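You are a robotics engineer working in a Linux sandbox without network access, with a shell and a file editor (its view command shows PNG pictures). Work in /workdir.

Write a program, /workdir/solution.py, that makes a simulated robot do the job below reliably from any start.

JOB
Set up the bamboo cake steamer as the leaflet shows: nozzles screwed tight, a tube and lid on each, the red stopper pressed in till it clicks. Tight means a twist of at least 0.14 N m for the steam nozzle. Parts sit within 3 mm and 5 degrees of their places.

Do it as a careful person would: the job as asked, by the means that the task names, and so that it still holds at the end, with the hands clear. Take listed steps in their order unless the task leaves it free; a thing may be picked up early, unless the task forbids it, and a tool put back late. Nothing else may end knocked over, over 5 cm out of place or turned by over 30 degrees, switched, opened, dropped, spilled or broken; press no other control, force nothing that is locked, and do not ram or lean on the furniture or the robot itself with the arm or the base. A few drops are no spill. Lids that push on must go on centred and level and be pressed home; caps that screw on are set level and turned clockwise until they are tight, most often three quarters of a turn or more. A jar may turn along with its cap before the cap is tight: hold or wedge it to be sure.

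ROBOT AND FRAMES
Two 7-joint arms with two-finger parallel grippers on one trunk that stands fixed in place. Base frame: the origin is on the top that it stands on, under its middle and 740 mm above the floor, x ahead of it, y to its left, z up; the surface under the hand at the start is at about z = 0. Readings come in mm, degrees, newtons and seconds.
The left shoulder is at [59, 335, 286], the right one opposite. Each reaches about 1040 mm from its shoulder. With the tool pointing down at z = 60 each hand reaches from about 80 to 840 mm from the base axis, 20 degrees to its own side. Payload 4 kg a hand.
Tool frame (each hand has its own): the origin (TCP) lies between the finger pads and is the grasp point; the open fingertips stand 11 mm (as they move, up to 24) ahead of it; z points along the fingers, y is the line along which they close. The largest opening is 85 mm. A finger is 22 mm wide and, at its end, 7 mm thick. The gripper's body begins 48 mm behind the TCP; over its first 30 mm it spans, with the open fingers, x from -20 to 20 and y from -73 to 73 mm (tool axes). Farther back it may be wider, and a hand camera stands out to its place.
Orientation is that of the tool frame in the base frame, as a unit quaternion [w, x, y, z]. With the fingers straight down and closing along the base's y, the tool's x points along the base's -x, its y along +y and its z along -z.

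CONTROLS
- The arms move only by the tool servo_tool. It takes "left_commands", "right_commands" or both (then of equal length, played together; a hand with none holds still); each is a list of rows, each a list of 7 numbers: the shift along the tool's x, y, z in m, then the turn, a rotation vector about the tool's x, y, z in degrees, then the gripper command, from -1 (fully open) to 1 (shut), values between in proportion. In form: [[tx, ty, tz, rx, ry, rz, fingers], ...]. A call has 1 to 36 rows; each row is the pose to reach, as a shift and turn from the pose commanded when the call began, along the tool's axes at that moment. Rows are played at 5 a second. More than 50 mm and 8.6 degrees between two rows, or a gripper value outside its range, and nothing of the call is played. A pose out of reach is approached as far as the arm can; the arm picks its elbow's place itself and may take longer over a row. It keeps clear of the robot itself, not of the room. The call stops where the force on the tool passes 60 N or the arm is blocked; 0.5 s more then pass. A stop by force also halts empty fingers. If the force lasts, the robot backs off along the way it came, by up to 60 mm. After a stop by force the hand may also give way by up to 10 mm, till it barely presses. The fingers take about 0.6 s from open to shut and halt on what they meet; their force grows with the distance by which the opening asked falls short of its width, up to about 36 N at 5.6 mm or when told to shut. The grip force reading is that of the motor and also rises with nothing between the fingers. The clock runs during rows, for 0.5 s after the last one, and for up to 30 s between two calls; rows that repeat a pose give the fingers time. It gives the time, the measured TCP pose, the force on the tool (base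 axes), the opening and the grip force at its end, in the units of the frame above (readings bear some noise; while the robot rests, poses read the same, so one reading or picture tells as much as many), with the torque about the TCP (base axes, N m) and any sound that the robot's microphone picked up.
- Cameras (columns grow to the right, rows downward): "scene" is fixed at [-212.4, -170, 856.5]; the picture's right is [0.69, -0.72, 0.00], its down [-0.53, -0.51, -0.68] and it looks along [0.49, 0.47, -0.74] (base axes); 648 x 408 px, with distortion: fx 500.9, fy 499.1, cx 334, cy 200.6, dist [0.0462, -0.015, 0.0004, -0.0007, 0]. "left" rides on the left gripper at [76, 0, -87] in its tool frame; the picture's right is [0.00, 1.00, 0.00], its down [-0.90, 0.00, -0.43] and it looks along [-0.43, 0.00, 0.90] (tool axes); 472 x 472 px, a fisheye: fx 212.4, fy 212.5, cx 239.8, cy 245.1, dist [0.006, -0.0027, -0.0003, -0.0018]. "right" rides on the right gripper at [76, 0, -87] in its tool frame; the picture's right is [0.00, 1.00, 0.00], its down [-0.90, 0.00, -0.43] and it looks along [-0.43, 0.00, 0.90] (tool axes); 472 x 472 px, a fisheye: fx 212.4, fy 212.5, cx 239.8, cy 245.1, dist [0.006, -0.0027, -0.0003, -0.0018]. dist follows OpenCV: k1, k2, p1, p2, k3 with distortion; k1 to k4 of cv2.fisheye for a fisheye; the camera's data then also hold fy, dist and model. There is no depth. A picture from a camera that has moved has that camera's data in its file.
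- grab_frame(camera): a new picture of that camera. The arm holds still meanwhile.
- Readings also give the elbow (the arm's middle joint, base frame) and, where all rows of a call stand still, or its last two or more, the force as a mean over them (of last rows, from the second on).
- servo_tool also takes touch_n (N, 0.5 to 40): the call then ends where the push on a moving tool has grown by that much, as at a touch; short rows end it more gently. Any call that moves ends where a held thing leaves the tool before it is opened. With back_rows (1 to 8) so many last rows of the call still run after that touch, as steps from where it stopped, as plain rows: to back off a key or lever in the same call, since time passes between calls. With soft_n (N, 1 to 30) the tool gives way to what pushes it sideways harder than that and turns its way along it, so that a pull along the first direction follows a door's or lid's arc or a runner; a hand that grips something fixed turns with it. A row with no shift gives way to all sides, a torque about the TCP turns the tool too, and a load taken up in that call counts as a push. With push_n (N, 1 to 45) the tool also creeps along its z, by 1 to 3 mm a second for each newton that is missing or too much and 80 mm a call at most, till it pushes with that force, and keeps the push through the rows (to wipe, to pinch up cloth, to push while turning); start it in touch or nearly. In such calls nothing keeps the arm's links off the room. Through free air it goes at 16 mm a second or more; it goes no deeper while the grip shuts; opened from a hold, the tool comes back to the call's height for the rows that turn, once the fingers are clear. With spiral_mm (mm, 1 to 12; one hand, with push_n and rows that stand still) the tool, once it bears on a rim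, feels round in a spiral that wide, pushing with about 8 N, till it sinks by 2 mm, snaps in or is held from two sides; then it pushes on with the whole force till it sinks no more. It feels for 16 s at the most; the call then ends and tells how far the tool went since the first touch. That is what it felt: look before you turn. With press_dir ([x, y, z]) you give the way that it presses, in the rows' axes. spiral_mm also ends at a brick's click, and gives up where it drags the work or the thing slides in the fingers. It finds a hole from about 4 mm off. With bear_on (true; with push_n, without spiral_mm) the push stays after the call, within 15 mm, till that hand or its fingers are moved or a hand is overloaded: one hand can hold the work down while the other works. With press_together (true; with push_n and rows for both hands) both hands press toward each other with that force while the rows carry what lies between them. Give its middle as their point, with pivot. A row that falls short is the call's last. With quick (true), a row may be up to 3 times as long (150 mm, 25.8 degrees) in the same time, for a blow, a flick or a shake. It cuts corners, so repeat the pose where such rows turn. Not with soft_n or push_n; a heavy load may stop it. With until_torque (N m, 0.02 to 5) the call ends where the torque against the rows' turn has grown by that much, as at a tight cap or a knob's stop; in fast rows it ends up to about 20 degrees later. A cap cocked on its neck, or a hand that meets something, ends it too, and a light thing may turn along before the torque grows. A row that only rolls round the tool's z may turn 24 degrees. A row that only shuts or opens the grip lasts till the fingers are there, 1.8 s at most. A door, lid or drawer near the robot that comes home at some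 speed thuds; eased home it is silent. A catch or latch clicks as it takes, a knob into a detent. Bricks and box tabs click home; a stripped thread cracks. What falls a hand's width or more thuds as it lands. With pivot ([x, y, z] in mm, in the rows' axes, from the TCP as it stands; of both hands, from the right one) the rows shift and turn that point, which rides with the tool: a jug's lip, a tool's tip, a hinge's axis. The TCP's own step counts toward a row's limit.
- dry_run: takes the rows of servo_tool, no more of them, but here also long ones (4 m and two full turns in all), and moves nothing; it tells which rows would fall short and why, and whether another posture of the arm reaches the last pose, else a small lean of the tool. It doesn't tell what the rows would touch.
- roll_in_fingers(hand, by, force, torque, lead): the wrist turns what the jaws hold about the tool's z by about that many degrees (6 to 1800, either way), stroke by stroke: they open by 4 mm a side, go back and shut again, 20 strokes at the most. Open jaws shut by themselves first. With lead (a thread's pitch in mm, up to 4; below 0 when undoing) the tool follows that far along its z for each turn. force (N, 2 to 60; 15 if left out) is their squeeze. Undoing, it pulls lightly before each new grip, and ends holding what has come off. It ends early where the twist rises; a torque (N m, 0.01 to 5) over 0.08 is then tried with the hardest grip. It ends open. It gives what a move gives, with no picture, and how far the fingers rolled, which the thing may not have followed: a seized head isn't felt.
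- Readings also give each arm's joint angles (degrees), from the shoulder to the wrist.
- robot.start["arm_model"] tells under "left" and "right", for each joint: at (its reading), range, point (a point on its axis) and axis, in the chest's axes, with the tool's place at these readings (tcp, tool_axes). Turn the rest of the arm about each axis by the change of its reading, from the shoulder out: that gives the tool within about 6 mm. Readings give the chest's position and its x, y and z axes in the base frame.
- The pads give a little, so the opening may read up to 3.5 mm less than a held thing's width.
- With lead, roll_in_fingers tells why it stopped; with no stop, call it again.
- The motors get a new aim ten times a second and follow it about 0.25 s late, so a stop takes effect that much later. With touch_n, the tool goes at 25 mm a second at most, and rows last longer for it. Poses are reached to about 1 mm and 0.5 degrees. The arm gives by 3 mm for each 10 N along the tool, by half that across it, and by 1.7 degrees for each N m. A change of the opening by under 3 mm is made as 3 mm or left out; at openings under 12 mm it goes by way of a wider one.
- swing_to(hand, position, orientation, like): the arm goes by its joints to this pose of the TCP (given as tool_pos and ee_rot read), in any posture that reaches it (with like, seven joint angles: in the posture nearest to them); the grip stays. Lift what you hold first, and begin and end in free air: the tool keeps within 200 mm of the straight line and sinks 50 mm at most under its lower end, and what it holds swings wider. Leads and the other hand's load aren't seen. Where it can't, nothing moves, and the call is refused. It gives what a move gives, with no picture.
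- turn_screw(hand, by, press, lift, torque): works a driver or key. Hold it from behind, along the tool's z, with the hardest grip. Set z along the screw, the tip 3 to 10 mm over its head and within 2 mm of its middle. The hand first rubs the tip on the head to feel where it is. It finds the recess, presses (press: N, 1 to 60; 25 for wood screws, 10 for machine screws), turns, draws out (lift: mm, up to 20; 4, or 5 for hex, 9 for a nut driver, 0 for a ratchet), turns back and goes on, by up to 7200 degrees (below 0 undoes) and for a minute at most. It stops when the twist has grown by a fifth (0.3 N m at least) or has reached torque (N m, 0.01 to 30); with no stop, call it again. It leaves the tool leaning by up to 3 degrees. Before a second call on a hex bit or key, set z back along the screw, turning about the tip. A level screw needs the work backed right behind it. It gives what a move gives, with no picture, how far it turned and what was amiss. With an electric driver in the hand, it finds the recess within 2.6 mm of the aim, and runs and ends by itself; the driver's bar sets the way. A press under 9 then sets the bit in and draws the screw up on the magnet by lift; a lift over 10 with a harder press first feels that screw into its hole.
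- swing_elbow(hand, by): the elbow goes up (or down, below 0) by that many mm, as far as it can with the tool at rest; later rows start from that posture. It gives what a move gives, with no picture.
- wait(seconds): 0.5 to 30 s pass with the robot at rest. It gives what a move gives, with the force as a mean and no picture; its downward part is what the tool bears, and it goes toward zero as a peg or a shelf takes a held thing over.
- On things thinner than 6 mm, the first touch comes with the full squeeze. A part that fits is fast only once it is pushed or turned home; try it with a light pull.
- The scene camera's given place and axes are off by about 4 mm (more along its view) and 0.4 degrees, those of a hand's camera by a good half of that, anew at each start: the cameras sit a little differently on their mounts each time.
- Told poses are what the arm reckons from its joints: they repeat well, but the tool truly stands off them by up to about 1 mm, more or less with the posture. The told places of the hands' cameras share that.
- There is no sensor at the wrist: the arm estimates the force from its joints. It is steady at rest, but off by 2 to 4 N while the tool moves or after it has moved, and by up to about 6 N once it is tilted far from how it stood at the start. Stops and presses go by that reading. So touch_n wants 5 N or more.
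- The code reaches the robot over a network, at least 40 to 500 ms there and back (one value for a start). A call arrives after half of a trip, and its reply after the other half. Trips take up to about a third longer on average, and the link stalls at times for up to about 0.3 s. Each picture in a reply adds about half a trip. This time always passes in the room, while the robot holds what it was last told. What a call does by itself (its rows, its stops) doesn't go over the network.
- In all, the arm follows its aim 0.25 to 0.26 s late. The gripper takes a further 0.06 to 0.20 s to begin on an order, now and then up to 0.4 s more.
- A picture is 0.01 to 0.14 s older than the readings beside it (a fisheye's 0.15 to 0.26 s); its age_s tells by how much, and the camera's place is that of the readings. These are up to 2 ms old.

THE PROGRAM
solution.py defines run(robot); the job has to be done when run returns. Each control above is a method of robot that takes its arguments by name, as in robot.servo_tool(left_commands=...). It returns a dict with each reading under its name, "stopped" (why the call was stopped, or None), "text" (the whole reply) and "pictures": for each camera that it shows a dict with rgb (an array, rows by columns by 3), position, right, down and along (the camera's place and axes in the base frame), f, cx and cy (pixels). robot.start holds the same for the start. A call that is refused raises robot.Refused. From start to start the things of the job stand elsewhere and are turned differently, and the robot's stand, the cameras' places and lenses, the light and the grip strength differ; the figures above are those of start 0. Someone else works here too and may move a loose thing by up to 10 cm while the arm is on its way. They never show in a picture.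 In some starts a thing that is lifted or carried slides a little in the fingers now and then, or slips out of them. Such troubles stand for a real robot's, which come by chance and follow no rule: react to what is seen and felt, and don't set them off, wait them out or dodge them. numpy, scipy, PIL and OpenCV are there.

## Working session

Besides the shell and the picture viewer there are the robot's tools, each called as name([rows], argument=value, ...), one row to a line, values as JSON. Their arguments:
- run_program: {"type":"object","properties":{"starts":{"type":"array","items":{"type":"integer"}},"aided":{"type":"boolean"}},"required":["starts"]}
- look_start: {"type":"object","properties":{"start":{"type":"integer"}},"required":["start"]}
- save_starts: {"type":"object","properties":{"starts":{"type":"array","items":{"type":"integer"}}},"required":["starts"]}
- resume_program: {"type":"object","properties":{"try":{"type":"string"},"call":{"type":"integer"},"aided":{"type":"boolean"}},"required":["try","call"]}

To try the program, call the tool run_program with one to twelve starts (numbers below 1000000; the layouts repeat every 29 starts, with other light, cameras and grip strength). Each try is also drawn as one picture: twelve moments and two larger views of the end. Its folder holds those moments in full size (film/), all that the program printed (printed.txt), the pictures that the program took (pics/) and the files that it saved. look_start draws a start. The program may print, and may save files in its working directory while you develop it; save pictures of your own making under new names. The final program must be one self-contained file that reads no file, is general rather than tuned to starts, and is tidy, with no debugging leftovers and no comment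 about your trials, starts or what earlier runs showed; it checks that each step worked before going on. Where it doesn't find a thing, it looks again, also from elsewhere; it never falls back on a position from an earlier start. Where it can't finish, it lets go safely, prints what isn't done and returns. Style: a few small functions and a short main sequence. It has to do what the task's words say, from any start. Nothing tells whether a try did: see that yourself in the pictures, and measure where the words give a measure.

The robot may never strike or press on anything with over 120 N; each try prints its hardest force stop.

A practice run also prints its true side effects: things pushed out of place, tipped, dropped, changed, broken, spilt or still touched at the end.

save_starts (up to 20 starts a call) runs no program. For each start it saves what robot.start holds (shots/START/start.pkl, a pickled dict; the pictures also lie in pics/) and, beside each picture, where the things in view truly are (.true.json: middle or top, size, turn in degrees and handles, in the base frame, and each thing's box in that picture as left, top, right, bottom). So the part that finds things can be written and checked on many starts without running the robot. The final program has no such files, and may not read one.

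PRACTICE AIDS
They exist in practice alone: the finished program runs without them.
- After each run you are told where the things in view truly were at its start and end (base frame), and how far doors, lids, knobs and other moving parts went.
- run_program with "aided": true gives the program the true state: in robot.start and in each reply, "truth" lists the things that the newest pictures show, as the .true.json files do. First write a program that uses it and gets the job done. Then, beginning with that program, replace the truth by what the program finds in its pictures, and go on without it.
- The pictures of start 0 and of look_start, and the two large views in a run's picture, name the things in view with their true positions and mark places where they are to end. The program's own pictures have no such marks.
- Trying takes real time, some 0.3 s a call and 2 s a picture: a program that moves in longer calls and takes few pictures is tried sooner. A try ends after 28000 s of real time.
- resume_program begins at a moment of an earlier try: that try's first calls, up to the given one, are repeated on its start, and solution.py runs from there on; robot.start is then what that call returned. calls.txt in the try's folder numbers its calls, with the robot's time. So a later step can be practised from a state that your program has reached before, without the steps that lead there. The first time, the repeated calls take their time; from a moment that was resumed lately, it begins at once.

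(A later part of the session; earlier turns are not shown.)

View /workdir/o.png

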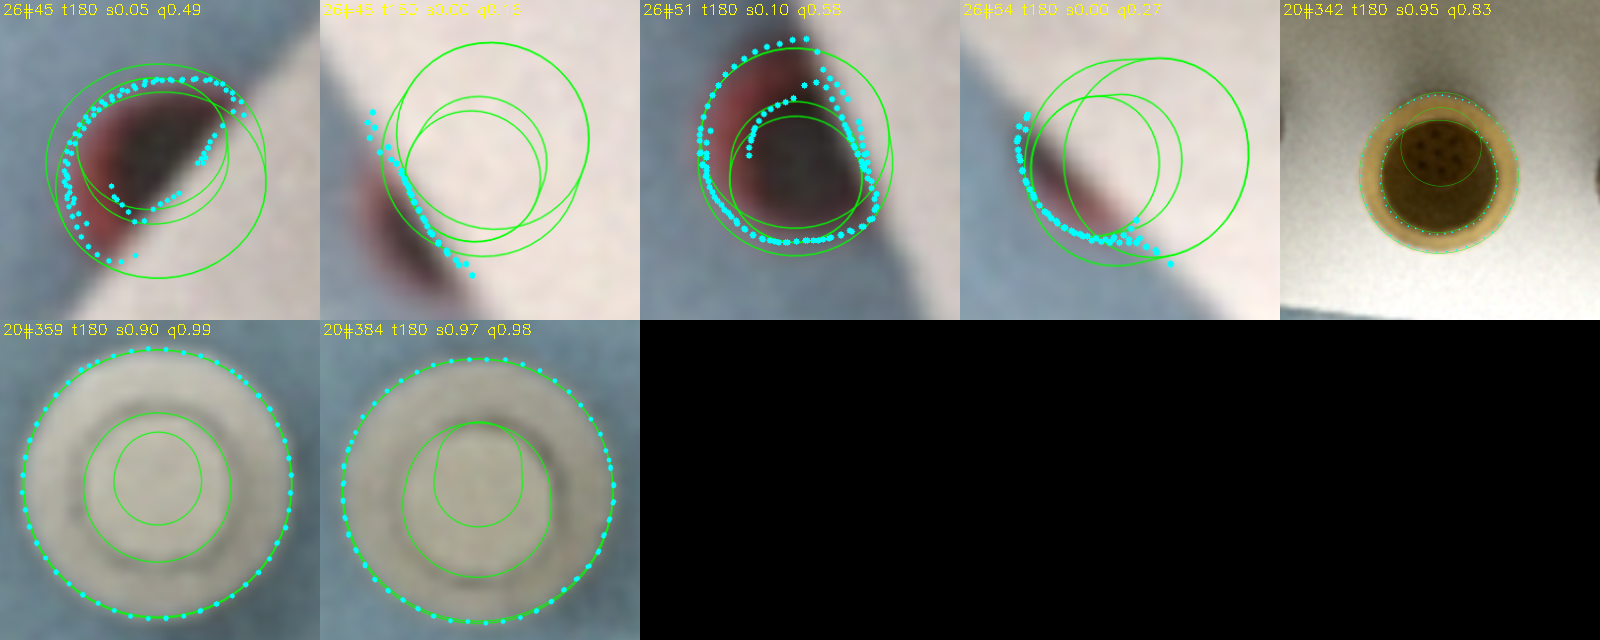

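```bash
cd /workdir && ls && cat build.sh && wc -l src/* && cat src/a_head.py src/b_vision.py
```

```text
__pycache__
brief.py
build.sh
cand0.pkl
cand1.pkl
cls.py
core.py
data.py
dbg.py
dev.py
dev_drop.py
drop.py
ds.py
edit.py
ev.py
fallen.pkl
fc0.pkl
fc1.pkl
kin.py
lean.pkl
lib0.py
logs.py
m.py
mont.py
o.png
ov.py
pics
rp.py
runs
seg.py
shots
solution.py
src
src_v1
src_v2
src_v3
start0
summ.py
t1.py
t10.py
t11.py
t12.py
t13.py
t14.py
t15.py
t16.py
t17.py
t18.py
t19.py
t2.py
t20.py
t21.py
t22.py
t23.py
t24.py
t25.py
t26.py
t27.py
t28.py
t3.py
t4.py
t5.py
t6.py
t7.py
t8.py
t9.py
t_det.py
t_plan.py
vis.py
#!/bin/bash
# build.sh [dev file]  -> solution.py
cd /workdir; cat src/[a-z]_*.py > core.py; cp core.py solution.py; [ -n "$1" ] && cat $1 >> solution.py; python3 -m py_compile solution.py
   71 src/a_head.py
  334 src/b_vision.py
  140 src/c_world.py
  164 src/d_arm.py
  379 src/e_skills.py
 1088 total
"""Sets up the bamboo cake steamer in the leaflet's order: stopper, nozzles, tubes, lids.

Lengths are in mm and angles in degrees. A hand's own frame has x toward its camera, y along the closing
line and z toward the wrist. Its pose is [x, y, z, yaw, pitch]: yaw is the bearing of the camera side,
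and pitch leans the hand about the closing line (above 0 with the camera side down).
"""
from collections import namedtuple
from functools import lru_cache
from itertools import islice, product
from math import cos, radians, sin

import cv2
import numpy as np
from scipy.ndimage import map_coordinates, maximum_filter
from scipy.optimize import least_squares
from scipy.spatial.transform import Rotation

# Every part is round: a stack of bands (lower height, its radius, upper height, its radius, colour).
BANDS = {
    "stopper": [(0, 8, 3, 10.2, "dark"), (3, 10.2, 11.7, 10.2, "dark"), (11.7, 15.3, 26, 15.3, "red"),
                (26, 15.3, 29, 12.2, "red")],
    "nozzle": [(0, 20.5, 5, 20.5, "yellow"), (5, 13.7, 21, 13.7, "yellow"), (21, 13.7, 27, 10.5, "yellow")],
    "tube": [(-0.1, 14.8, -0.1, 14.8, "dark"), (0, 20.5, 80, 20.5, "bamboo"), (80.1, 14.8, 80.1, 14.8, "dark")],
    "lid": [(0, 12, 9, 12, "steel"), (9, 22.5, 10.3, 22.5, "steel"), (10.3, 22.5, 16.5, 7.5, "steel"),
            (16.5, 7.5, 34, 7.5, "knob")],
    "stud": [(0, 5, 10, 5, "brass"), (10, 5, 12, 3.5, "brass")],
    "neck": [(11.5, 11, 11.5, 11, "dark")],
}

# For each loose kind: how many there are; the least score at which it counts as seen; the height and width
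# of its grip when it stands, and when it has fallen; the other leans at which it can rest; the lean from
# which it rights itself; the turn after which it is alike end for end; and the height of its foot when it
# is just set on its seat.
Kind = namedtuple("Kind", "count seen grip width waist girth rests rights period set_on")
KINDS = {"stopper": Kind(1, 0.2, 24.0, 31.7, 15, 31.7, (90, 62, 180), 16, 360, 84.0),
         "nozzle": Kind(3, 0.42, 19.0, 28.6, 4, 42.0, (109, 180), 48, 360, 86.0),
         "tube": Kind(3, 0.38, 60.0, 41.6, 40, 41.6, (90,), 14, 180, 87.0),
         "lid": Kind(3, 0.33, 29.5, 16.4, 9, 45.0, (123,), 32, 360, 159.0)}

# The chest: its top plate, its seats along it (the filler neck, then three studs), the height of each
# thing's foot when it is home, and the colour and height of the blob by which each shows from afar.
PLATE_Z, PLATE_HALF, HANDLE_Z, HANDLE_HALF = 81.0, (162.0, 73.0), 62.0, (192.0, 38.0)
SEATS = (127.0, 53.0, -29.0, -111.0)
HOME = {"neck": 81.0, "stud": 81.0, "stopper": 83.0, "nozzle": 81.5, "tube": 87.0, "lid": 159.0}
BLOBS = {"stud": ("brass", 87), "nozzle": ("yellow", 93), "tube": ("dark", 167), "lid": ("knob", 185)}

# The robot: upper arm, forearm, wrist to TCP, and its stand as (x, y, yaw, half length, half width, rim, top).
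UPPER_ARM, FOREARM, HAND = 420.8, 314.4, 309.5
STAND = [(-13, 0, 0, 87, 25, 0, 105), (0, 0, 0, 0, 0, 50, 85), (-40, 0, 0, 40, 0, 25, 900)]
TO_TOOL = np.diag([1.0, -1.0, -1.0])

# How far a hand can pitch either way with its fingertips on the table: at best, and nearly anywhere.
PITCH_RANGE, EASY_PITCH = (-58, 43), (-22, 43)

# Places on the table where a part might be put down, and points round such a place.
SPOTS = np.array(list(product(range(120, 601, 30), range(-600, 601, 30), [0.0])))
RING = np.array([(45 * np.cos(angle), 45 * np.sin(angle), 0) for angle in np.radians(range(0, 360, 20))])

# The nozzles' thread pitch, and the twist (N m) to which they are screwed.
LEAD, TIGHT = 1.5, 0.25

ATTEMPTS = 20


class Setback(Exception):
    """A step went wrong in a way that another attempt may mend."""


class Unfinished(Exception):
    """The job cannot be taken further."""


# ---------------------------------------------------------------- shapes

def turn(yaw, pitch=0.0):
    cos_z, sin_z, cos_y, sin_y = cos(radians(yaw)), sin(radians(yaw)), cos(radians(pitch)), sin(radians(pitch))
    return np.array([[cos_z * cos_y, -sin_z, cos_z * sin_y], [sin_z * cos_y, cos_z, sin_z * sin_y], [-sin_y, 0, cos_y]])


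def heading(yaw):
    return turn(yaw)[:, 0]


def bearing_of(vector):
    return np.degrees(np.arctan2(vector[1], vector[0]))


def wrap(angle, period=360):
    return (angle + period / 2) % period - period / 2


def gap(a, b):
    """Level distance between two points."""
    return float(np.hypot(a[0] - b[0], a[1] - b[1]))


@lru_cache
def band_points(band, count):
    angles = np.linspace(0, 2 * np.pi, count, endpoint=False)
    return np.vstack([np.c_[r * np.cos(angles), r * np.sin(angles), np.full(count, z)]
                      for z, r in (band[0:2], band[2:4])])


@lru_cache
def hand_blocks(opening, cut=0.0):
    """Points that fill the hand, in its own frame: two pads, two links, the palm, the cameras, the wrist."""
    pad, tip = opening / 2, 24 - 13 * (opening / 85) ** 2
    slabs = [((-11, 11, pad, pad + 9, cut - tip), (-11, 11, pad, pad + 14, 38 - tip)),
             ((-19, 19, pad, pad + 27, 42 - tip), (-19, 19, 10, 73, 72))]
    slabs += [[(back, front, -outer, -inner, z) for back, front, inner, outer, z in slab] for slab in slabs]
    slabs += [((-20, 20, -35, 35, 48), (-38, 38, -38, 38, 100)), ((-54, 100, -25, 25, 82), (-54, 100, -45, 45, 170)),
              ((-45, 45, -45, 45, 170), (-45, 45, -45, 45, HAND))]
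    return [np.array([(x, y, z) for back, front, left, right, z in np.linspace(*slab, 4)
                      for x in np.linspace(back, front, 5) for y in np.linspace(left, right, 3)]) for slab in slabs]


class Part:
    """A round thing whose axis starts at foot and leans from upright toward a bearing."""

    def __init__(self, kind, foot, lean=0.0, bearing=0.0):
        self.kind, self.foot, self.lean, self.bearing = kind, np.array(foot, float), lean, bearing
        self.axes = turn(bearing, lean)
        self.length = BANDS[kind][-1][2]
        self.middle = self.at(self.length / 2)

    @classmethod
    def resting(cls, kind, middle, floor=0.0, lean=0.0, bearing=0.0):
        """The part at rest on a level surface, with its middle over a given point."""
        part = cls(kind, (0, 0, 0), lean, bearing)
        return part.moved([*(middle[:2] - part.middle[:2]), floor - part.points()[:, 2].min()])

    def at(self, height):
        return self.foot + height * self.axes[:, 2]

    def place(self, local):
        return self.foot + local @ self.axes.T

    def points(self):
        return self.place(np.vstack([band_points(band, 12) for band in BANDS[self.kind]]))

    def moved(self, shift, lean=0.0, bearing=0.0):
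        """The part shifted, and turned about its middle."""
        lean, bearing = self.lean + lean, self.bearing + bearing
        return Part(self.kind, self.middle + shift - turn(bearing, lean)[:, 2] * self.length / 2, lean, bearing)

    def carried(self, pose):
        """Where a part given in a hand's own frame is with the hand at a pose."""
        return Part(self.kind, pose[:3] + turn(*pose[3:]) @ self.foot, self.lean + pose[4], pose[3])


def along_chest(chest, offset, z):
    """The point at a given height over the middle line of the chest, which is (x, y, yaw)."""
    return np.array([chest[0], chest[1], z]) + offset * heading(chest[2])


def on_plate(chest, point):
    return bool(np.all(np.abs((point - along_chest(chest, 0, 0)) @ turn(chest[2]))[:2] < PLATE_HALF))


# ---------------------------------------------------------------- pictures

def sample(image, pixels):
    return map_coordinates(image, [pixels[..., 1], pixels[..., 0]], order=1)


def colour_layers(rgb):
    """How warm, how red and how light each pixel is beside the table, which is the bluest thing in view."""
    shades = np.log(rgb + 6)
    warm, light = shades[..., 0] - shades[..., 2], shades.mean(axis=2)
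    lit = light > np.percentile(light, 85) - 0.7
    shades -= np.median(shades[lit & (warm < np.percentile(warm[lit], 12) + 0.06)], axis=0)
    return shades[..., 0] - shades[..., 2], shades[..., 0] - shades[..., 1], shades.mean(axis=2)


def colour_masks(warm, red, light):
    table = (warm < 0.16) & (red < 0.1) & (light > -1.0)
    is_red = (red > 0.55) & (red > 0.62 * warm)
    yellow, dark = ((warm > 0.62) | (warm - red > 0.27) & (light > 0.25)) & ~is_red, light < -0.55
    sunk = cv2.morphologyEx(light, cv2.MORPH_BLACKHAT, np.ones((25, 25)))
    usual = cv2.medianBlur(np.uint8(np.clip(warm * 100, 0, 255)), 41) / 100
    masks = dict(table=table, red=is_red, yellow=yellow, dark=dark | (sunk > 0.5), brass=warm > usual + 0.15,
                 steel=~(table | yellow | is_red | dark), bamboo=(warm > 0.35) & ~is_red,
                 knob=~(yellow | is_red) & (dark | (sunk > 0.4)))
    return {name: mask.astype(np.float32) for name, mask in masks.items()}


class View:
    """A picture of a hand's fisheye, taken at a pose and with an opening of that hand."""

    def __init__(self, picture, pose, opening, error):
        self.picture, self.pose = picture, pose
        self.mount(error)
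        smooth = cv2.GaussianBlur(picture["rgb"].astype(np.float32), (0, 0), 0.7)
        self.layers, self.masks = cv2.split(smooth), colour_masks(*colour_layers(smooth))
        rows, columns = np.indices(self.layers[0].shape)
        self.clear = np.float32(np.hypot(columns - picture["cx"], rows - picture["cy"]) < 1.06 * picture["f"])
        for block in hand_blocks(opening)[:5]:
            self.clear *= 1 - cv2.dilate(self.shadow(pose[:3] + block @ turn(*pose[3:]).T), np.ones((5, 5)))

    def mount(self, error):
        """Corrects the told place of the camera by a shift and a turn in its own axes."""
        told = np.array([self.picture[name] for name in ("right", "down", "along")])
        self.eye = self.picture["position"] + error[:3] @ told
        self.axes = Rotation.from_rotvec(error[3:], degrees=True).as_matrix() @ told
        return self

    def stretch(self, angle):
        return np.polyval([*self.picture["dist"][::-1], 1], angle ** 2)

    def project(self, points):
        lens, local = self.picture, (points - self.eye) @ self.axes.T
        aside = np.hypot(local[..., 0], local[..., 1]) + 1e-9
        angle = np.minimum(np.arctan2(aside, local[..., 2]), 1.6)
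        scale = angle * self.stretch(angle) / aside
        return local[..., :2] * scale[..., None] * (lens["f"], lens["fy"]) + (lens["cx"], lens["cy"])

    def locate(self, pixel, z):
        """Where the ray of a pixel meets the height z."""
        lens = self.picture
        flat = (np.array(pixel) - (lens["cx"], lens["cy"])) / (lens["f"], lens["fy"])
        angle = radius = np.hypot(*flat) + 1e-9
        for _ in range(4):
            angle = radius / self.stretch(angle)
        ray = np.r_[flat / radius * np.sin(angle), np.cos(angle)] @ self.axes
        return self.eye + ray * (z - self.eye[2]) / min(ray[2], -1e-3)

    def scale(self, point):
        """Pixels for each mm at a point."""
        return self.picture["f"] / np.linalg.norm(point - self.eye)

    def shadow(self, points):
        """The mask of the pixels that a convex body covers."""
        return cv2.fillConvexPoly(np.zeros_like(self.clear), cv2.convexHull(np.int32(self.project(points))), 1)

    def share(self, colour, points):
        """The share of the points that show in a colour."""
        return sample(self.masks[colour], self.project(points)).mean()

    def shows(self, part):
        """Whether a part would be in plain view."""
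        return sample(self.clear, self.project(part.points())).mean() > 0.9

    def blobs(self, colour):
        """The middle pixel and the radius of each blob of a colour."""
        depth = cv2.distanceTransform(np.uint8(self.masks[colour] * self.clear), cv2.DIST_L2, 3)
        depth = cv2.GaussianBlur(depth, (0, 0), 1)
        return [(pixel[::-1], depth[tuple(pixel)])
                for pixel in np.argwhere((depth == maximum_filter(depth, 11)) & (depth > 0.5))]

    def outlines(self, part):
        """The convex outline of each band, the farthest first: (colour, points on the part, pixels)."""
        level = (self.eye - part.foot) @ part.axes[:, 2]
        found = []
        for band in sorted(BANDS[part.kind], key=lambda band: -max(band[0] - level, level - band[2])):
            local = band_points(band, 48)
            pixels = self.project(part.place(local)).astype(np.float32)
            hull = cv2.convexHull(pixels, returnPoints=False)[:, 0]
            found.append((band[4], local[hull], pixels[hull]))
        return found


# ---------------------------------------------------------------- finding things

def match(view, part, search, ground=None):
    """Slides the part's colours, and those of the ground round it, over the picture by up to search mm.
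    Gives the best score, from 0 to 1, and the part at that place."""
    outlines, scale = view.outlines(part), view.scale(part.middle)
    pixels = np.vstack([outline[2] for outline in outlines])
    rim, reach = 2 + max(2, round(4 * scale)), round(search * scale)
    corner = np.floor(pixels.min(axis=0)).astype(int) - rim - 1
    size = np.ceil(pixels.max(axis=0)).astype(int) + rim + 2 - corner
    colours = sorted({outline[0] for outline in outlines})
    labels = np.zeros(size[::-1], np.uint8)
    for colour, _, outline in outlines:
        cv2.fillConvexPoly(labels, np.int32((outline - corner) * 16), colours.index(colour) + 1, shift=4)
    regions = [(colour, np.maximum(cv2.GaussianBlur(np.float32(labels == index + 1), (0, 0), 1.2) - 0.6, 0))
               for index, colour in enumerate(colours)]
    distance = cv2.distanceTransform(np.uint8(labels == 0), cv2.DIST_L2, 3)
    regions += [(ground, np.float32((distance > 2) & (distance <= rim)))] if ground else []
    window = np.float32([[1, 0, reach - corner[0]], [0, 1, reach - corner[1]]])
    score = np.ones((2 * reach + 1, 2 * reach + 1))
    for colour, region in regions:
        if np.count_nonzero(region) > 0.03 * np.count_nonzero(labels):
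            patch = cv2.warpAffine(view.masks[colour], window, tuple(map(int, size + 2 * reach)))
            score *= cv2.matchTemplate(patch, region / region.sum(), cv2.TM_CCORR)
    shift = np.array(cv2.minMaxLoc(cv2.GaussianBlur(score, (0, 0), 1.5))[3])
    middle = view.locate(view.project(part.middle) + shift - reach, part.middle[2])
    return score[shift[1], shift[0]], part.moved(middle - part.middle)


def edges(view, part, search):
    """Pairs the part's outline with the nearest sharp edges. Gives points on the part, the outline's normals
    there, the edges' pixels, and the number of points that were tried."""
    outlines, points, normals = view.outlines(part), [], []
    for index, (colour, local, pixels) in enumerate(outlines):
        covers = [other[2] for k, other in enumerate(outlines) if k > index or (k < index and other[0] == colour)]
        for a, b, p, q in zip(local, np.roll(local, -1, axis=0), pixels, np.roll(pixels, -1, axis=0)):
            length = np.linalg.norm(q - p) + 1e-6
            normal = np.array([q[1] - p[1], p[0] - q[0]]) / length
            count = max(1, round(length / 3))
            for t in (np.arange(count) + 0.5) / count:
                outside = tuple(map(float, p + t * (q - p) + normal))
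                if all(cv2.pointPolygonTest(cover, outside, False) < 0 for cover in covers):
                    points.append(a + t * (b - a))
                    normals.append(normal)
    points, normals = np.array(points), np.array(normals)
    pixels = view.project(part.place(points))
    steps = np.arange(-search - 1, search + 1.01, 0.25)
    lines = pixels[:, None] + steps[:, None] * normals[:, None]
    red, green, blue = (sample(layer, lines) for layer in view.layers)
    profiles = np.array([red - blue, red - green, 0.6 * green]) / (green.mean(axis=1, keepdims=True) + 20)
    slope = np.linalg.norm(profiles[..., 8:] - profiles[..., :-8], axis=0)
    steps, rows = steps[4:-4], np.arange(len(points))
    best = np.argmax(slope * np.exp(-0.5 * (steps / search) ** 2), axis=1)
    weights = np.maximum(slope - 0.7 * slope[rows, best, None], 0) * (np.abs(steps - steps[best, None]) <= 1.5)
    found = pixels + (weights @ steps / (weights.sum(axis=1) + 1e-9))[:, None] * normals
    clear = sample(view.clear, pixels) > 0.9
    sharp = clear & (slope[rows, best] > 0.08) & (np.abs(steps[best]) < search)
    return points[sharp], normals[sharp], found[sharp], clear.sum()


def fit_edges(view, model, spread, searches=(5, 3, 2)):
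    """Finds the values, about 0 within spread, for which the part model(values) lies on the picture's edges.
    Gives them, and how well its outline then lies on the edges, from 0 to 1."""
    def misses(trial):
        return ((view.project(model(trial).place(points)) - found) * normals).sum(axis=1)

    values = np.zeros(len(spread))
    for search in searches:
        points, normals, found, tried = edges(view, model(values), search)
        values = least_squares(lambda trial: np.r_[misses(trial), trial / spread], values, loss="cauchy",
                               f_scale=search / 4, x_scale=spread, max_nfev=12).x
    return values, np.exp(-misses(values) ** 2).sum() / max(tried, 20)


def settle(view, part, search, ground=None):
    """Fits a part to the picture by its colours and then by its edges. Gives the score of each, and the part."""
    score, near = match(view, part, search, ground)

    def model(values):
        return near.moved([*values[:2], 0], bearing=values[2])

    values, quality = fit_edges(view, model, (10, 10, 20))
    return score, quality, model(values)


def sight(view, part, search):
    """The exact place of a part that is close by and within search mm of where it is expected, or None."""
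    score, quality, exact = settle(view, part, search)
    return exact if score > 0.3 and quality > 0.35 else None


def guesses(view, kind, seed, floor, lean):
    """The likely ways in which a part with a given lean may rest near a pixel: (score, part)."""
    ground = "steel" if floor else "table"
    middle = view.locate(seed, Part.resting(kind, np.zeros(3), floor, lean).middle[2])
    bearings = np.linspace(0, KINDS[kind].period, 15 if 0 < lean < 180 else 1, endpoint=False)
    ways = sorted((match(view, Part.resting(kind, middle, floor, lean, bearing), 28, ground) for bearing in bearings),
                  key=lambda way: -way[0])
    fits = [settle(view, part, 6, ground) for score, part in ways[:3] if score > KINDS[kind].seen]
    return [(score * quality - 0.1 * (lean == 180), part) for score, quality, part in fits]


def candidates(view, chest, upset, taken):
    """Scored guesses at the blobs not yet taken. Kinds that may be upset are also tried fallen and on the chest."""
    for colour, kinds, radius in (("yellow", ("tube", "nozzle"), 4), ("red", ("stopper",), 1.5), ("knob", ("lid",), 2)):
        for (seed, size), kind in product(view.blobs(colour), kinds):
            up = kind in upset and on_plate(chest, view.locate(seed, PLATE_Z + 15))
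            spot = view.locate(seed, PLATE_Z * up + 15)
            if (gap(spot, view.eye) < 1.6 * (view.eye[2] - PLATE_Z * up) and (up or view.share("table", spot + RING) > 0.3)
                    and radius < size / view.scale(spot) < 28 and not taken[seed[1], seed[0]]):
                for lean in (0, *KINDS[kind].rests) if kind in upset else (0,):
                    yield from guesses(view, kind, seed, PLATE_Z * up, lean)


def find_parts(view, cell):
    """The loose parts in a picture: the best guesses that do not overlap."""
    parts, taken = [], sum((view.shadow(part.points()) for part in cell.fitted()), 1 - view.clear)
    for score, part in sorted(candidates(view, cell.chest, cell.upset, taken), key=lambda guess: -guess[0]):
        area = view.shadow(part.points())
        if score > KINDS[part.kind].seen and np.count_nonzero(area * taken) < 0.3 * area.sum():
            parts.append(part)
            taken += area
    return parts


def find_chest(view, tops):
    """Looks for the kinds on top of the four seats in a row on a plain plate. Gives the chest or None."""
    first, last = ([view.locate(seed, z) for seed, _ in view.blobs(colour)] for colour, z in map(BLOBS.get, tops[1::2]))
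    length = np.linspace(-145, 145, 12)
    plate, beyond, end = (np.array(list(product(xs, ys, [0])))
                          for xs, ys in ((length, (-55, 55)), (length, (-100, 100)), ((128, 140), (-55, -40, 40, 55))))
    best, least = None, 0.4
    for a, b in product(first, last):
        if abs(gap(a, b) - (SEATS[1] - SEATS[3])) < 8:
            chest = np.r_[((a + b) / 2 - SEATS[2] * heading(bearing_of(a - b)))[:2], bearing_of(a - b)]
            centre, axes = along_chest(chest, 0, PLATE_Z), turn(chest[2])
            score = view.share("steel", centre + plate @ axes.T) ** 2 * (view.share("steel", centre + end @ axes.T) > 0.5)
            score *= min(view.share("table", centre + beyond @ axes.T) / 0.25, 1)
            for offset, kind in zip(SEATS, tops):
                if score > least:
                    score *= match(view, Part(kind, along_chest(chest, offset, HOME[kind])), 6)[0]
            best, least = (chest, score) if score > least else (best, least)
    return best
```

```bash
cd /workdir && cat src/c_world.py src/d_arm.py
```

```text
# ---------------------------------------------------------------- the work place

class Cell:
    """The robot with its latest readings, and what is known of the things before it."""

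    def __init__(self, robot):
        self.robot, self.readings, self.heard = robot, dict(robot.start), ""
        self.arms = [Arm(self, "left"), Arm(self, "right")]
        self.working = self.arms[0]
        self.chest, self.backward, self.loose, self.views, self.upset = None, None, [], [], set()
        self.bare = np.zeros(len(SPOTS), bool)
        self.stacks, self.done = [["neck"], ["stud"], ["stud"], ["stud"]], set()
        for arm in self.arms:
            self.note(arm.view(robot.start["pictures"][arm.side]))

    def call(self, control, **arguments):
        try:
            reply = getattr(self.robot, control)(**arguments)
        except self.robot.Refused as refusal:
            raise Setback(f"{control} was refused: {refusal}") from refusal
        self.readings.update(reply)
        self.heard += str(reply.get("heard") or "")
        return reply

    def studs(self):
        """The seats of the nozzles, from right to left."""
        return (1, 2, 3) if self.chest is None or heading(self.chest[2])[1] < 0 else (3, 2, 1)

    def steps_left(self):
        steps = [("stopper", 0), *product(("nozzle", "tube", "lid"), self.studs())]
        return [step for step in steps if step not in self.done]

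    def behind(self, points):
        """How far points are beyond the middle line of the chest, toward the leaflet."""
        return (points - along_chest(self.chest, 0, 0)) @ self.backward

    def leaflet(self):
        """The stretch behind the chest in which the leaflet stands, as a list of obstacles."""
        return [] if self.backward is None else [(*(self.chest + 290 * self.backward), 300, 120, 0, 265)]

    def seated(self, seat, kind, z=None):
        """A part on a seat, with its foot at home or at a given height."""
        return Part(kind, along_chest(self.chest, SEATS[seat], z or HOME[kind]))

    def fitted(self):
        stacks = [] if self.chest is None else self.stacks
        return [self.seated(seat, kind) for seat, stack in enumerate(stacks) for kind in stack]

    def tops(self):
        return [stack[-1] for stack in self.stacks]

    def top(self, seat):
        return self.seated(seat, self.tops()[seat])

    def note(self, view):
        """Takes what a picture shows into the record: the chest, if it isn't known, loose parts and bare table."""
        views = [view]
        if self.chest is None:
            self.views.append(view)
            self.chest, self.loose, views = find_chest(view, self.tops()), [], self.views
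        for each in views:
            for part in find_parts(each, self):
                self.forget(part)
                self.loose.append(part)
        self.bare |= sample(view.masks["table"] * view.clear, view.project(SPOTS[:, None] + RING)).mean(axis=1) > 0.9

    def forget(self, part):
        self.loose = [other for other in self.loose if gap(other.middle, part.middle) > 35]

    def lacks(self, kinds):
        """Whether the chest or any part of these kinds has yet to be found."""
        known = [part.kind for part in self.loose] + sum(self.stacks, [])
        return self.chest is None or any(known.count(kind) < KINDS[kind].count for kind in kinds)

    def obstacles(self, arm, but=None):
        """All that an arm must keep off, but for what is in one part's place, as rows like those of STAND."""
        rows = STAND + [(0, 0, 0, 2000, 2000, 0, 0)] + [(*each.shoulder[:2], 0, 0, 0, 60, 340) for each in self.arms]
        rows += [(*each.parking[:2], 0, 0, 0, 120, 900) for each in self.arms if each is not arm]
        if self.chest is not None:
            rows += [(*self.chest, *PLATE_HALF, 0, PLATE_Z), (*self.chest, *HANDLE_HALF, 0, HANDLE_Z)]
        rows += [(*part.middle[:2], part.bearing, np.sin(np.radians(part.lean)) * part.length / 2, 0,
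                  max(band[1] for band in BANDS[part.kind]), part.points()[:, 2].max())
                 for part in self.loose + self.fitted() if but is None or gap(part.middle, but.middle) > 20]
        return np.array(rows)


def distances(points, obstacles):
    """How far each point is beside, and how far above, each obstacle."""
    x, y, yaw, length, width, rim, top = obstacles.T
    local = np.subtract.outer(points[:, 0] + 1j * points[:, 1], x + 1j * y) * np.exp(-1j * np.radians(yaw))
    beside = np.hypot(np.maximum(abs(local.real) - length, 0), np.maximum(abs(local.imag) - width, 0)) - rim
    return beside, np.subtract.outer(points[:, 2], top)


def room(points, pose, obstacles):
    """The least room round points of a hand at a pose. What they just pass over counts as well clear."""
    beside, above = distances(pose[:3] + points @ turn(*pose[3:]).T, obstacles)
    return np.maximum(beside, above + 20 * (above > 7)).min()


def raised(pose, up, back=0.0):
    """The pose higher up, and drawn back from its camera side."""
    return pose + np.r_[-back * heading(pose[3])[:2], up, 0, 0]


def swerve(part, yaw):
    """By how much a lying part is turned from a bearing."""
    return wrap(part.bearing - yaw, 180) if 0 < part.lean < 180 else 0.0


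def endwise(part, yaw):
    """Whether a hand at this yaw would close on the ends of a lying tube."""
    return part.kind == "tube" and abs(swerve(part, yaw)) > 80


def spread(part):
    """The opening with which the fingers go down round a part."""
    return (KINDS[part.kind].girth if part.lean else KINDS[part.kind].width) + 22


def grip_on(part, lean):
    """A part in the hand's own frame as it is to be gripped, leaning by so much from the hand's axis."""
    kind, axis = KINDS[part.kind], turn(0, lean)[:, 2]
    if part.lean:
        return Part(part.kind, (0, 0, 0.4 * kind.girth - 27) - kind.waist * axis, lean)
    return Part(part.kind, (0, 0, -12) - (kind.grip + 11 * (abs(axis).sum() - 1)) * axis, lean)


def shortfall(held):
    """By how much a held part still leans when the hand has pitched it as near upright as is easy."""
    return abs(held.lean + np.clip(-held.lean, *EASY_PITCH))


def pose_for(held, part, yaw):
    """The pose at which what the hand holds is in the place of a part."""
    lean = np.copysign(part.lean, np.cos(np.radians(yaw - part.bearing)))
    pitch = wrap(lean - held.lean, KINDS[part.kind].period)
    return np.r_[part.middle - turn(yaw, pitch) @ held.middle, yaw, pitch]


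# ---------------------------------------------------------------- an arm

class Arm:
    def __init__(self, cell, side):
        self.cell, self.side, self.sign = cell, side, 1 if side == "left" else -1
        self.shoulder = np.array([60.0, 330.0 * self.sign, 286.0])
        self.across = np.array([0.0, -660.0 * self.sign, 0.0])
        self.parking = self.outpost(35, 370, 300)
        self.camera_error, self.asked_opening, self.held, self.origin = np.zeros(6), 85.0, None, None

    def read(self, name):
        return np.float64(self.cell.readings[f"{self.side}_{name}"])

    def tool_axes(self):
        return Rotation.from_quat(np.roll(self.read("ee_rot"), -1)).as_matrix()

    def pose(self):
        axes = self.tool_axes() @ TO_TOOL
        return np.r_[self.read("tool_pos"), bearing_of(axes[:, 1]) - 90, bearing_of((axes[2, 2], -axes[2, 0]))]

    def outpost(self, bearing, radius, z):
        """The pose straight down at a bearing from the shoulder, counted toward the arm's own side."""
        return np.r_[(self.shoulder + radius * heading(self.sign * bearing))[:2], z, self.sign * bearing, 0]

    def wrist(self, pose):
        """The wrist as seen from the shoulder."""
        return pose[:3] + HAND * turn(*pose[3:])[:, 2] - self.shoulder

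    def joints(self, pose):
        """The joint angles for a pose with the elbow straight up, or None if it is out of easy reach."""
        wrist = self.wrist(pose)
        span, bearing = np.linalg.norm(wrist), bearing_of(wrist)
        if not 255 < span < 705 or not -88 < self.sign * bearing < 125 or gap(wrist, self.across) < 140:
            return None
        elbow = np.degrees(np.arccos((span ** 2 - UPPER_ARM ** 2 - FOREARM ** 2) / (2 * UPPER_ARM * FOREARM)))
        shoulder = np.degrees(np.arccos(wrist[2] / span) - np.arcsin(FOREARM / span * np.sin(np.radians(elbow))))
        rest = turn(bearing, shoulder + elbow).T @ turn(*pose[3:]) @ np.diag([-1, 1, -1])
        twist, roll = bearing_of(rest[:, 2]), bearing_of((-rest[2, 0], rest[2, 1]))
        bend = np.degrees(np.arccos(np.clip(rest[2, 2], -1, 1)))
        if bend > 110 or abs(twist) > 100 or abs(roll) > 150:
            return None
        return np.array([-self.sign * bearing, shoulder, 0, elbow, self.sign * twist, bend, self.sign * roll])

    def strain(self, pose, joints):
        """How awkward a pose is: far rolled or twisted, stretched out, or close to the other arm."""
        _, _, _, elbow, twist, _, roll = np.abs(joints)
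        return (0.1 * abs(joints[6] - self.read("joint angles")[6]) + 0.3 * max(roll - 100, 0) + 0.3 * twist
                + 0.5 * max(55 - elbow, 0) + 0.5 * max(260 - gap(self.wrist(pose), self.across), 0))

    def stances(self, held, part):
        """The poses in easy reach that put what is held in a part's place, each with its cost."""
        for yaw in part.bearing + np.arange(0, 360, 15):
            pose, askew = pose_for(held, part, yaw), abs(swerve(part, yaw))
            spans = askew < 40 or part.kind != "tube" or endwise(part, yaw)
            joints = self.joints(pose) if spans and PITCH_RANGE[0] - 1 < pose[4] < PITCH_RANGE[1] + 1 else None
            if joints is not None:
                yield self.strain(pose, joints) + 5 * askew + 250 * (askew > 20), pose

    def stance(self, held, part, opening, away):
        """The best of those poses that has room and can be raised by away: (cost, pose)."""
        ways, best = sorted(self.stances(held, part), key=lambda way: way[0]), (np.inf, None)
        obstacles = self.cell.obstacles(self, part) if ways else None
        for cost, pose in ways:
            clear, hand = raised(pose, *away), np.vstack(hand_blocks(85 if endwise(part, pose[3]) else opening, cut=10))
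            if cost < best[0] and self.joints(clear) is not None and (least := room(hand, pose, obstacles)) > 7:
                least = min(least, room(hand, clear, obstacles),
                            room(held.points(), clear, obstacles) + 12 * (not away[1]))
                beyond = self.cell.behind(pose[:3] + hand @ turn(*pose[3:]).T).max()
                cost += 3 * max(30 - least, 0) + max(beyond - 130, 0)
                best = (cost, pose) if least > 7 and cost < best[0] else best
        return best

    def route(self, goal):
        """Poses that lead to a goal: up, across over all that is in the way, and down."""
        start = self.pose()
        a, b = self.wrist(start), self.wrist(goal)
        roll = -self.sign * self.read("joint angles")[6]
        rolls = roll + wrap(start[3] - bearing_of(a) - roll), wrap(goal[3] - bearing_of(b))
        count = int(max(gap(a, b) / 35, abs(rolls[1] - rolls[0]) / 7, abs(goal[4] - start[4]) / 7)) + 2
        points = np.vstack(hand_blocks(self.read("opening")) + ([self.held.points()] if self.held else []))
        obstacles = self.cell.obstacles(self)
        obstacles = np.array([*obstacles[obstacles[:, 6] < 300], *self.cell.leaflet()])
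        poses = []
        for t in np.linspace(0, 1, count):
            wrist = a + t * (b - a)
            for shoulder in np.zeros(3), self.across:
                keep = min(265, gap(a, shoulder), gap(b, shoulder))
                wrist[:2] += (wrist - shoulder)[:2] * max(keep / gap(wrist, shoulder) - 1, 0)
            angles = bearing_of(wrist) + np.interp(t, (0, 1), rolls), start[4] + t * (goal[4] - start[4])
            pose = np.r_[self.shoulder + wrist - HAND * turn(*angles)[:, 2], angles]
            beside, above = distances(pose[:3] + points @ turn(*angles).T, obstacles)
            least = np.where(obstacles[:, 6] == 0, 45 if self.held else 92, 18)
            poses.append(raised(pose, max((least - above)[beside < 22].max(), 0)))
        poses = np.array(poses)
        steps = np.abs(np.subtract.outer(np.arange(count), np.arange(count)))
        poses[:, 2] = (poses[:, 2] - 30 * np.maximum(steps - 1, 0)).max(axis=1)
        return [*poses, goal]

    def servo(self, poses, **options):
        """Plays one row for each pose."""
        axes, origin = self.tool_axes(), self.read("tool_pos")
        rows = [[*((pose[:3] - origin) @ axes / 1000),
                 *Rotation.from_matrix(axes.T @ turn(*pose[3:]) @ TO_TOOL).as_rotvec(degrees=True),
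                 1 - 2 * self.asked_opening / 85] for pose in poses]
        return self.cell.call("servo_tool", **{f"{self.side}_commands": np.array(rows).tolist()}, **options)

    def follow(self, corners, **options):
        """Goes in straight lines through poses. Tells whether something stopped it."""
        poses = [self.pose()]
        for corner in corners:
            change = corner - poses[-1]
            change[3] = wrap(change[3])
            count = max(np.linalg.norm(change[:3]) / 45, np.hypot(*change[3:]) / 7.6)
            poses += list(np.linspace(poses[-1], poses[-1] + change, int(count) + 2)[1:])
        return any(self.servo(poses[first:first + 20], **options)["stopped"]
                   for first in range(1, len(poses), 20) if self.is_at(poses[first - 1], 5))

    def is_at(self, pose, within):
        off = self.pose() - pose
        return np.linalg.norm(off[:3]) < within and np.hypot(wrap(off[3]), off[4]) < within

    def swing(self, pose):
        """Goes to a pose by the joints, ending with the elbow straight up."""
        orientation = np.roll(Rotation.from_matrix(turn(*pose[3:]) @ TO_TOOL).as_quat(), 1)
        self.cell.call("swing_to", hand=self.side, position=pose[:3].tolist(), orientation=orientation.tolist(),
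                       like=self.joints(pose).tolist())

    def go(self, pose):
        """Travels to a pose, once the other arm is out of the way."""
        for other in self.cell.arms:
            if other is not self and pose is not self.parking and not other.is_at(other.parking, 30):
                other.go(other.parking)
        self.cell.working = self
        for _ in range(3):
            stopped = self.follow(self.route(pose))
            self.check_hold()
            if stopped or np.linalg.norm(self.read("contact_force")) > 9:
                raise Setback("the arm met something on its way")
            if abs(self.read("joint angles")[2]) > 30:
                self.cell.call("swing_elbow", hand=self.side, by=100)
            if self.is_at(pose, 4):
                return
        self.follow([raised(self.pose(), max(340 - self.pose()[2], 0))])
        self.swing(raised(self.parking, 40))
        raise Setback("the arm does not get there")

    def set_fingers(self, opening):
        self.asked_opening = opening
        self.servo([self.pose()])

    def check_hold(self):
        if self.held and (self.read("opening") < 10 or "left the tool" in str(self.cell.readings.get("stopped"))):
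            kind, self.held = self.held.kind, None
            self.cell.upset.add(kind)
            raise Setback(f"the {kind} is not in the fingers")

    def view(self, picture):
        return View(picture, self.pose(), self.read("opening"), self.camera_error)

    def look(self):
        self.cell.call("wait", seconds=0.5)
        return self.view(self.cell.call("grab_frame", camera=self.side)["pictures"][self.side])
```

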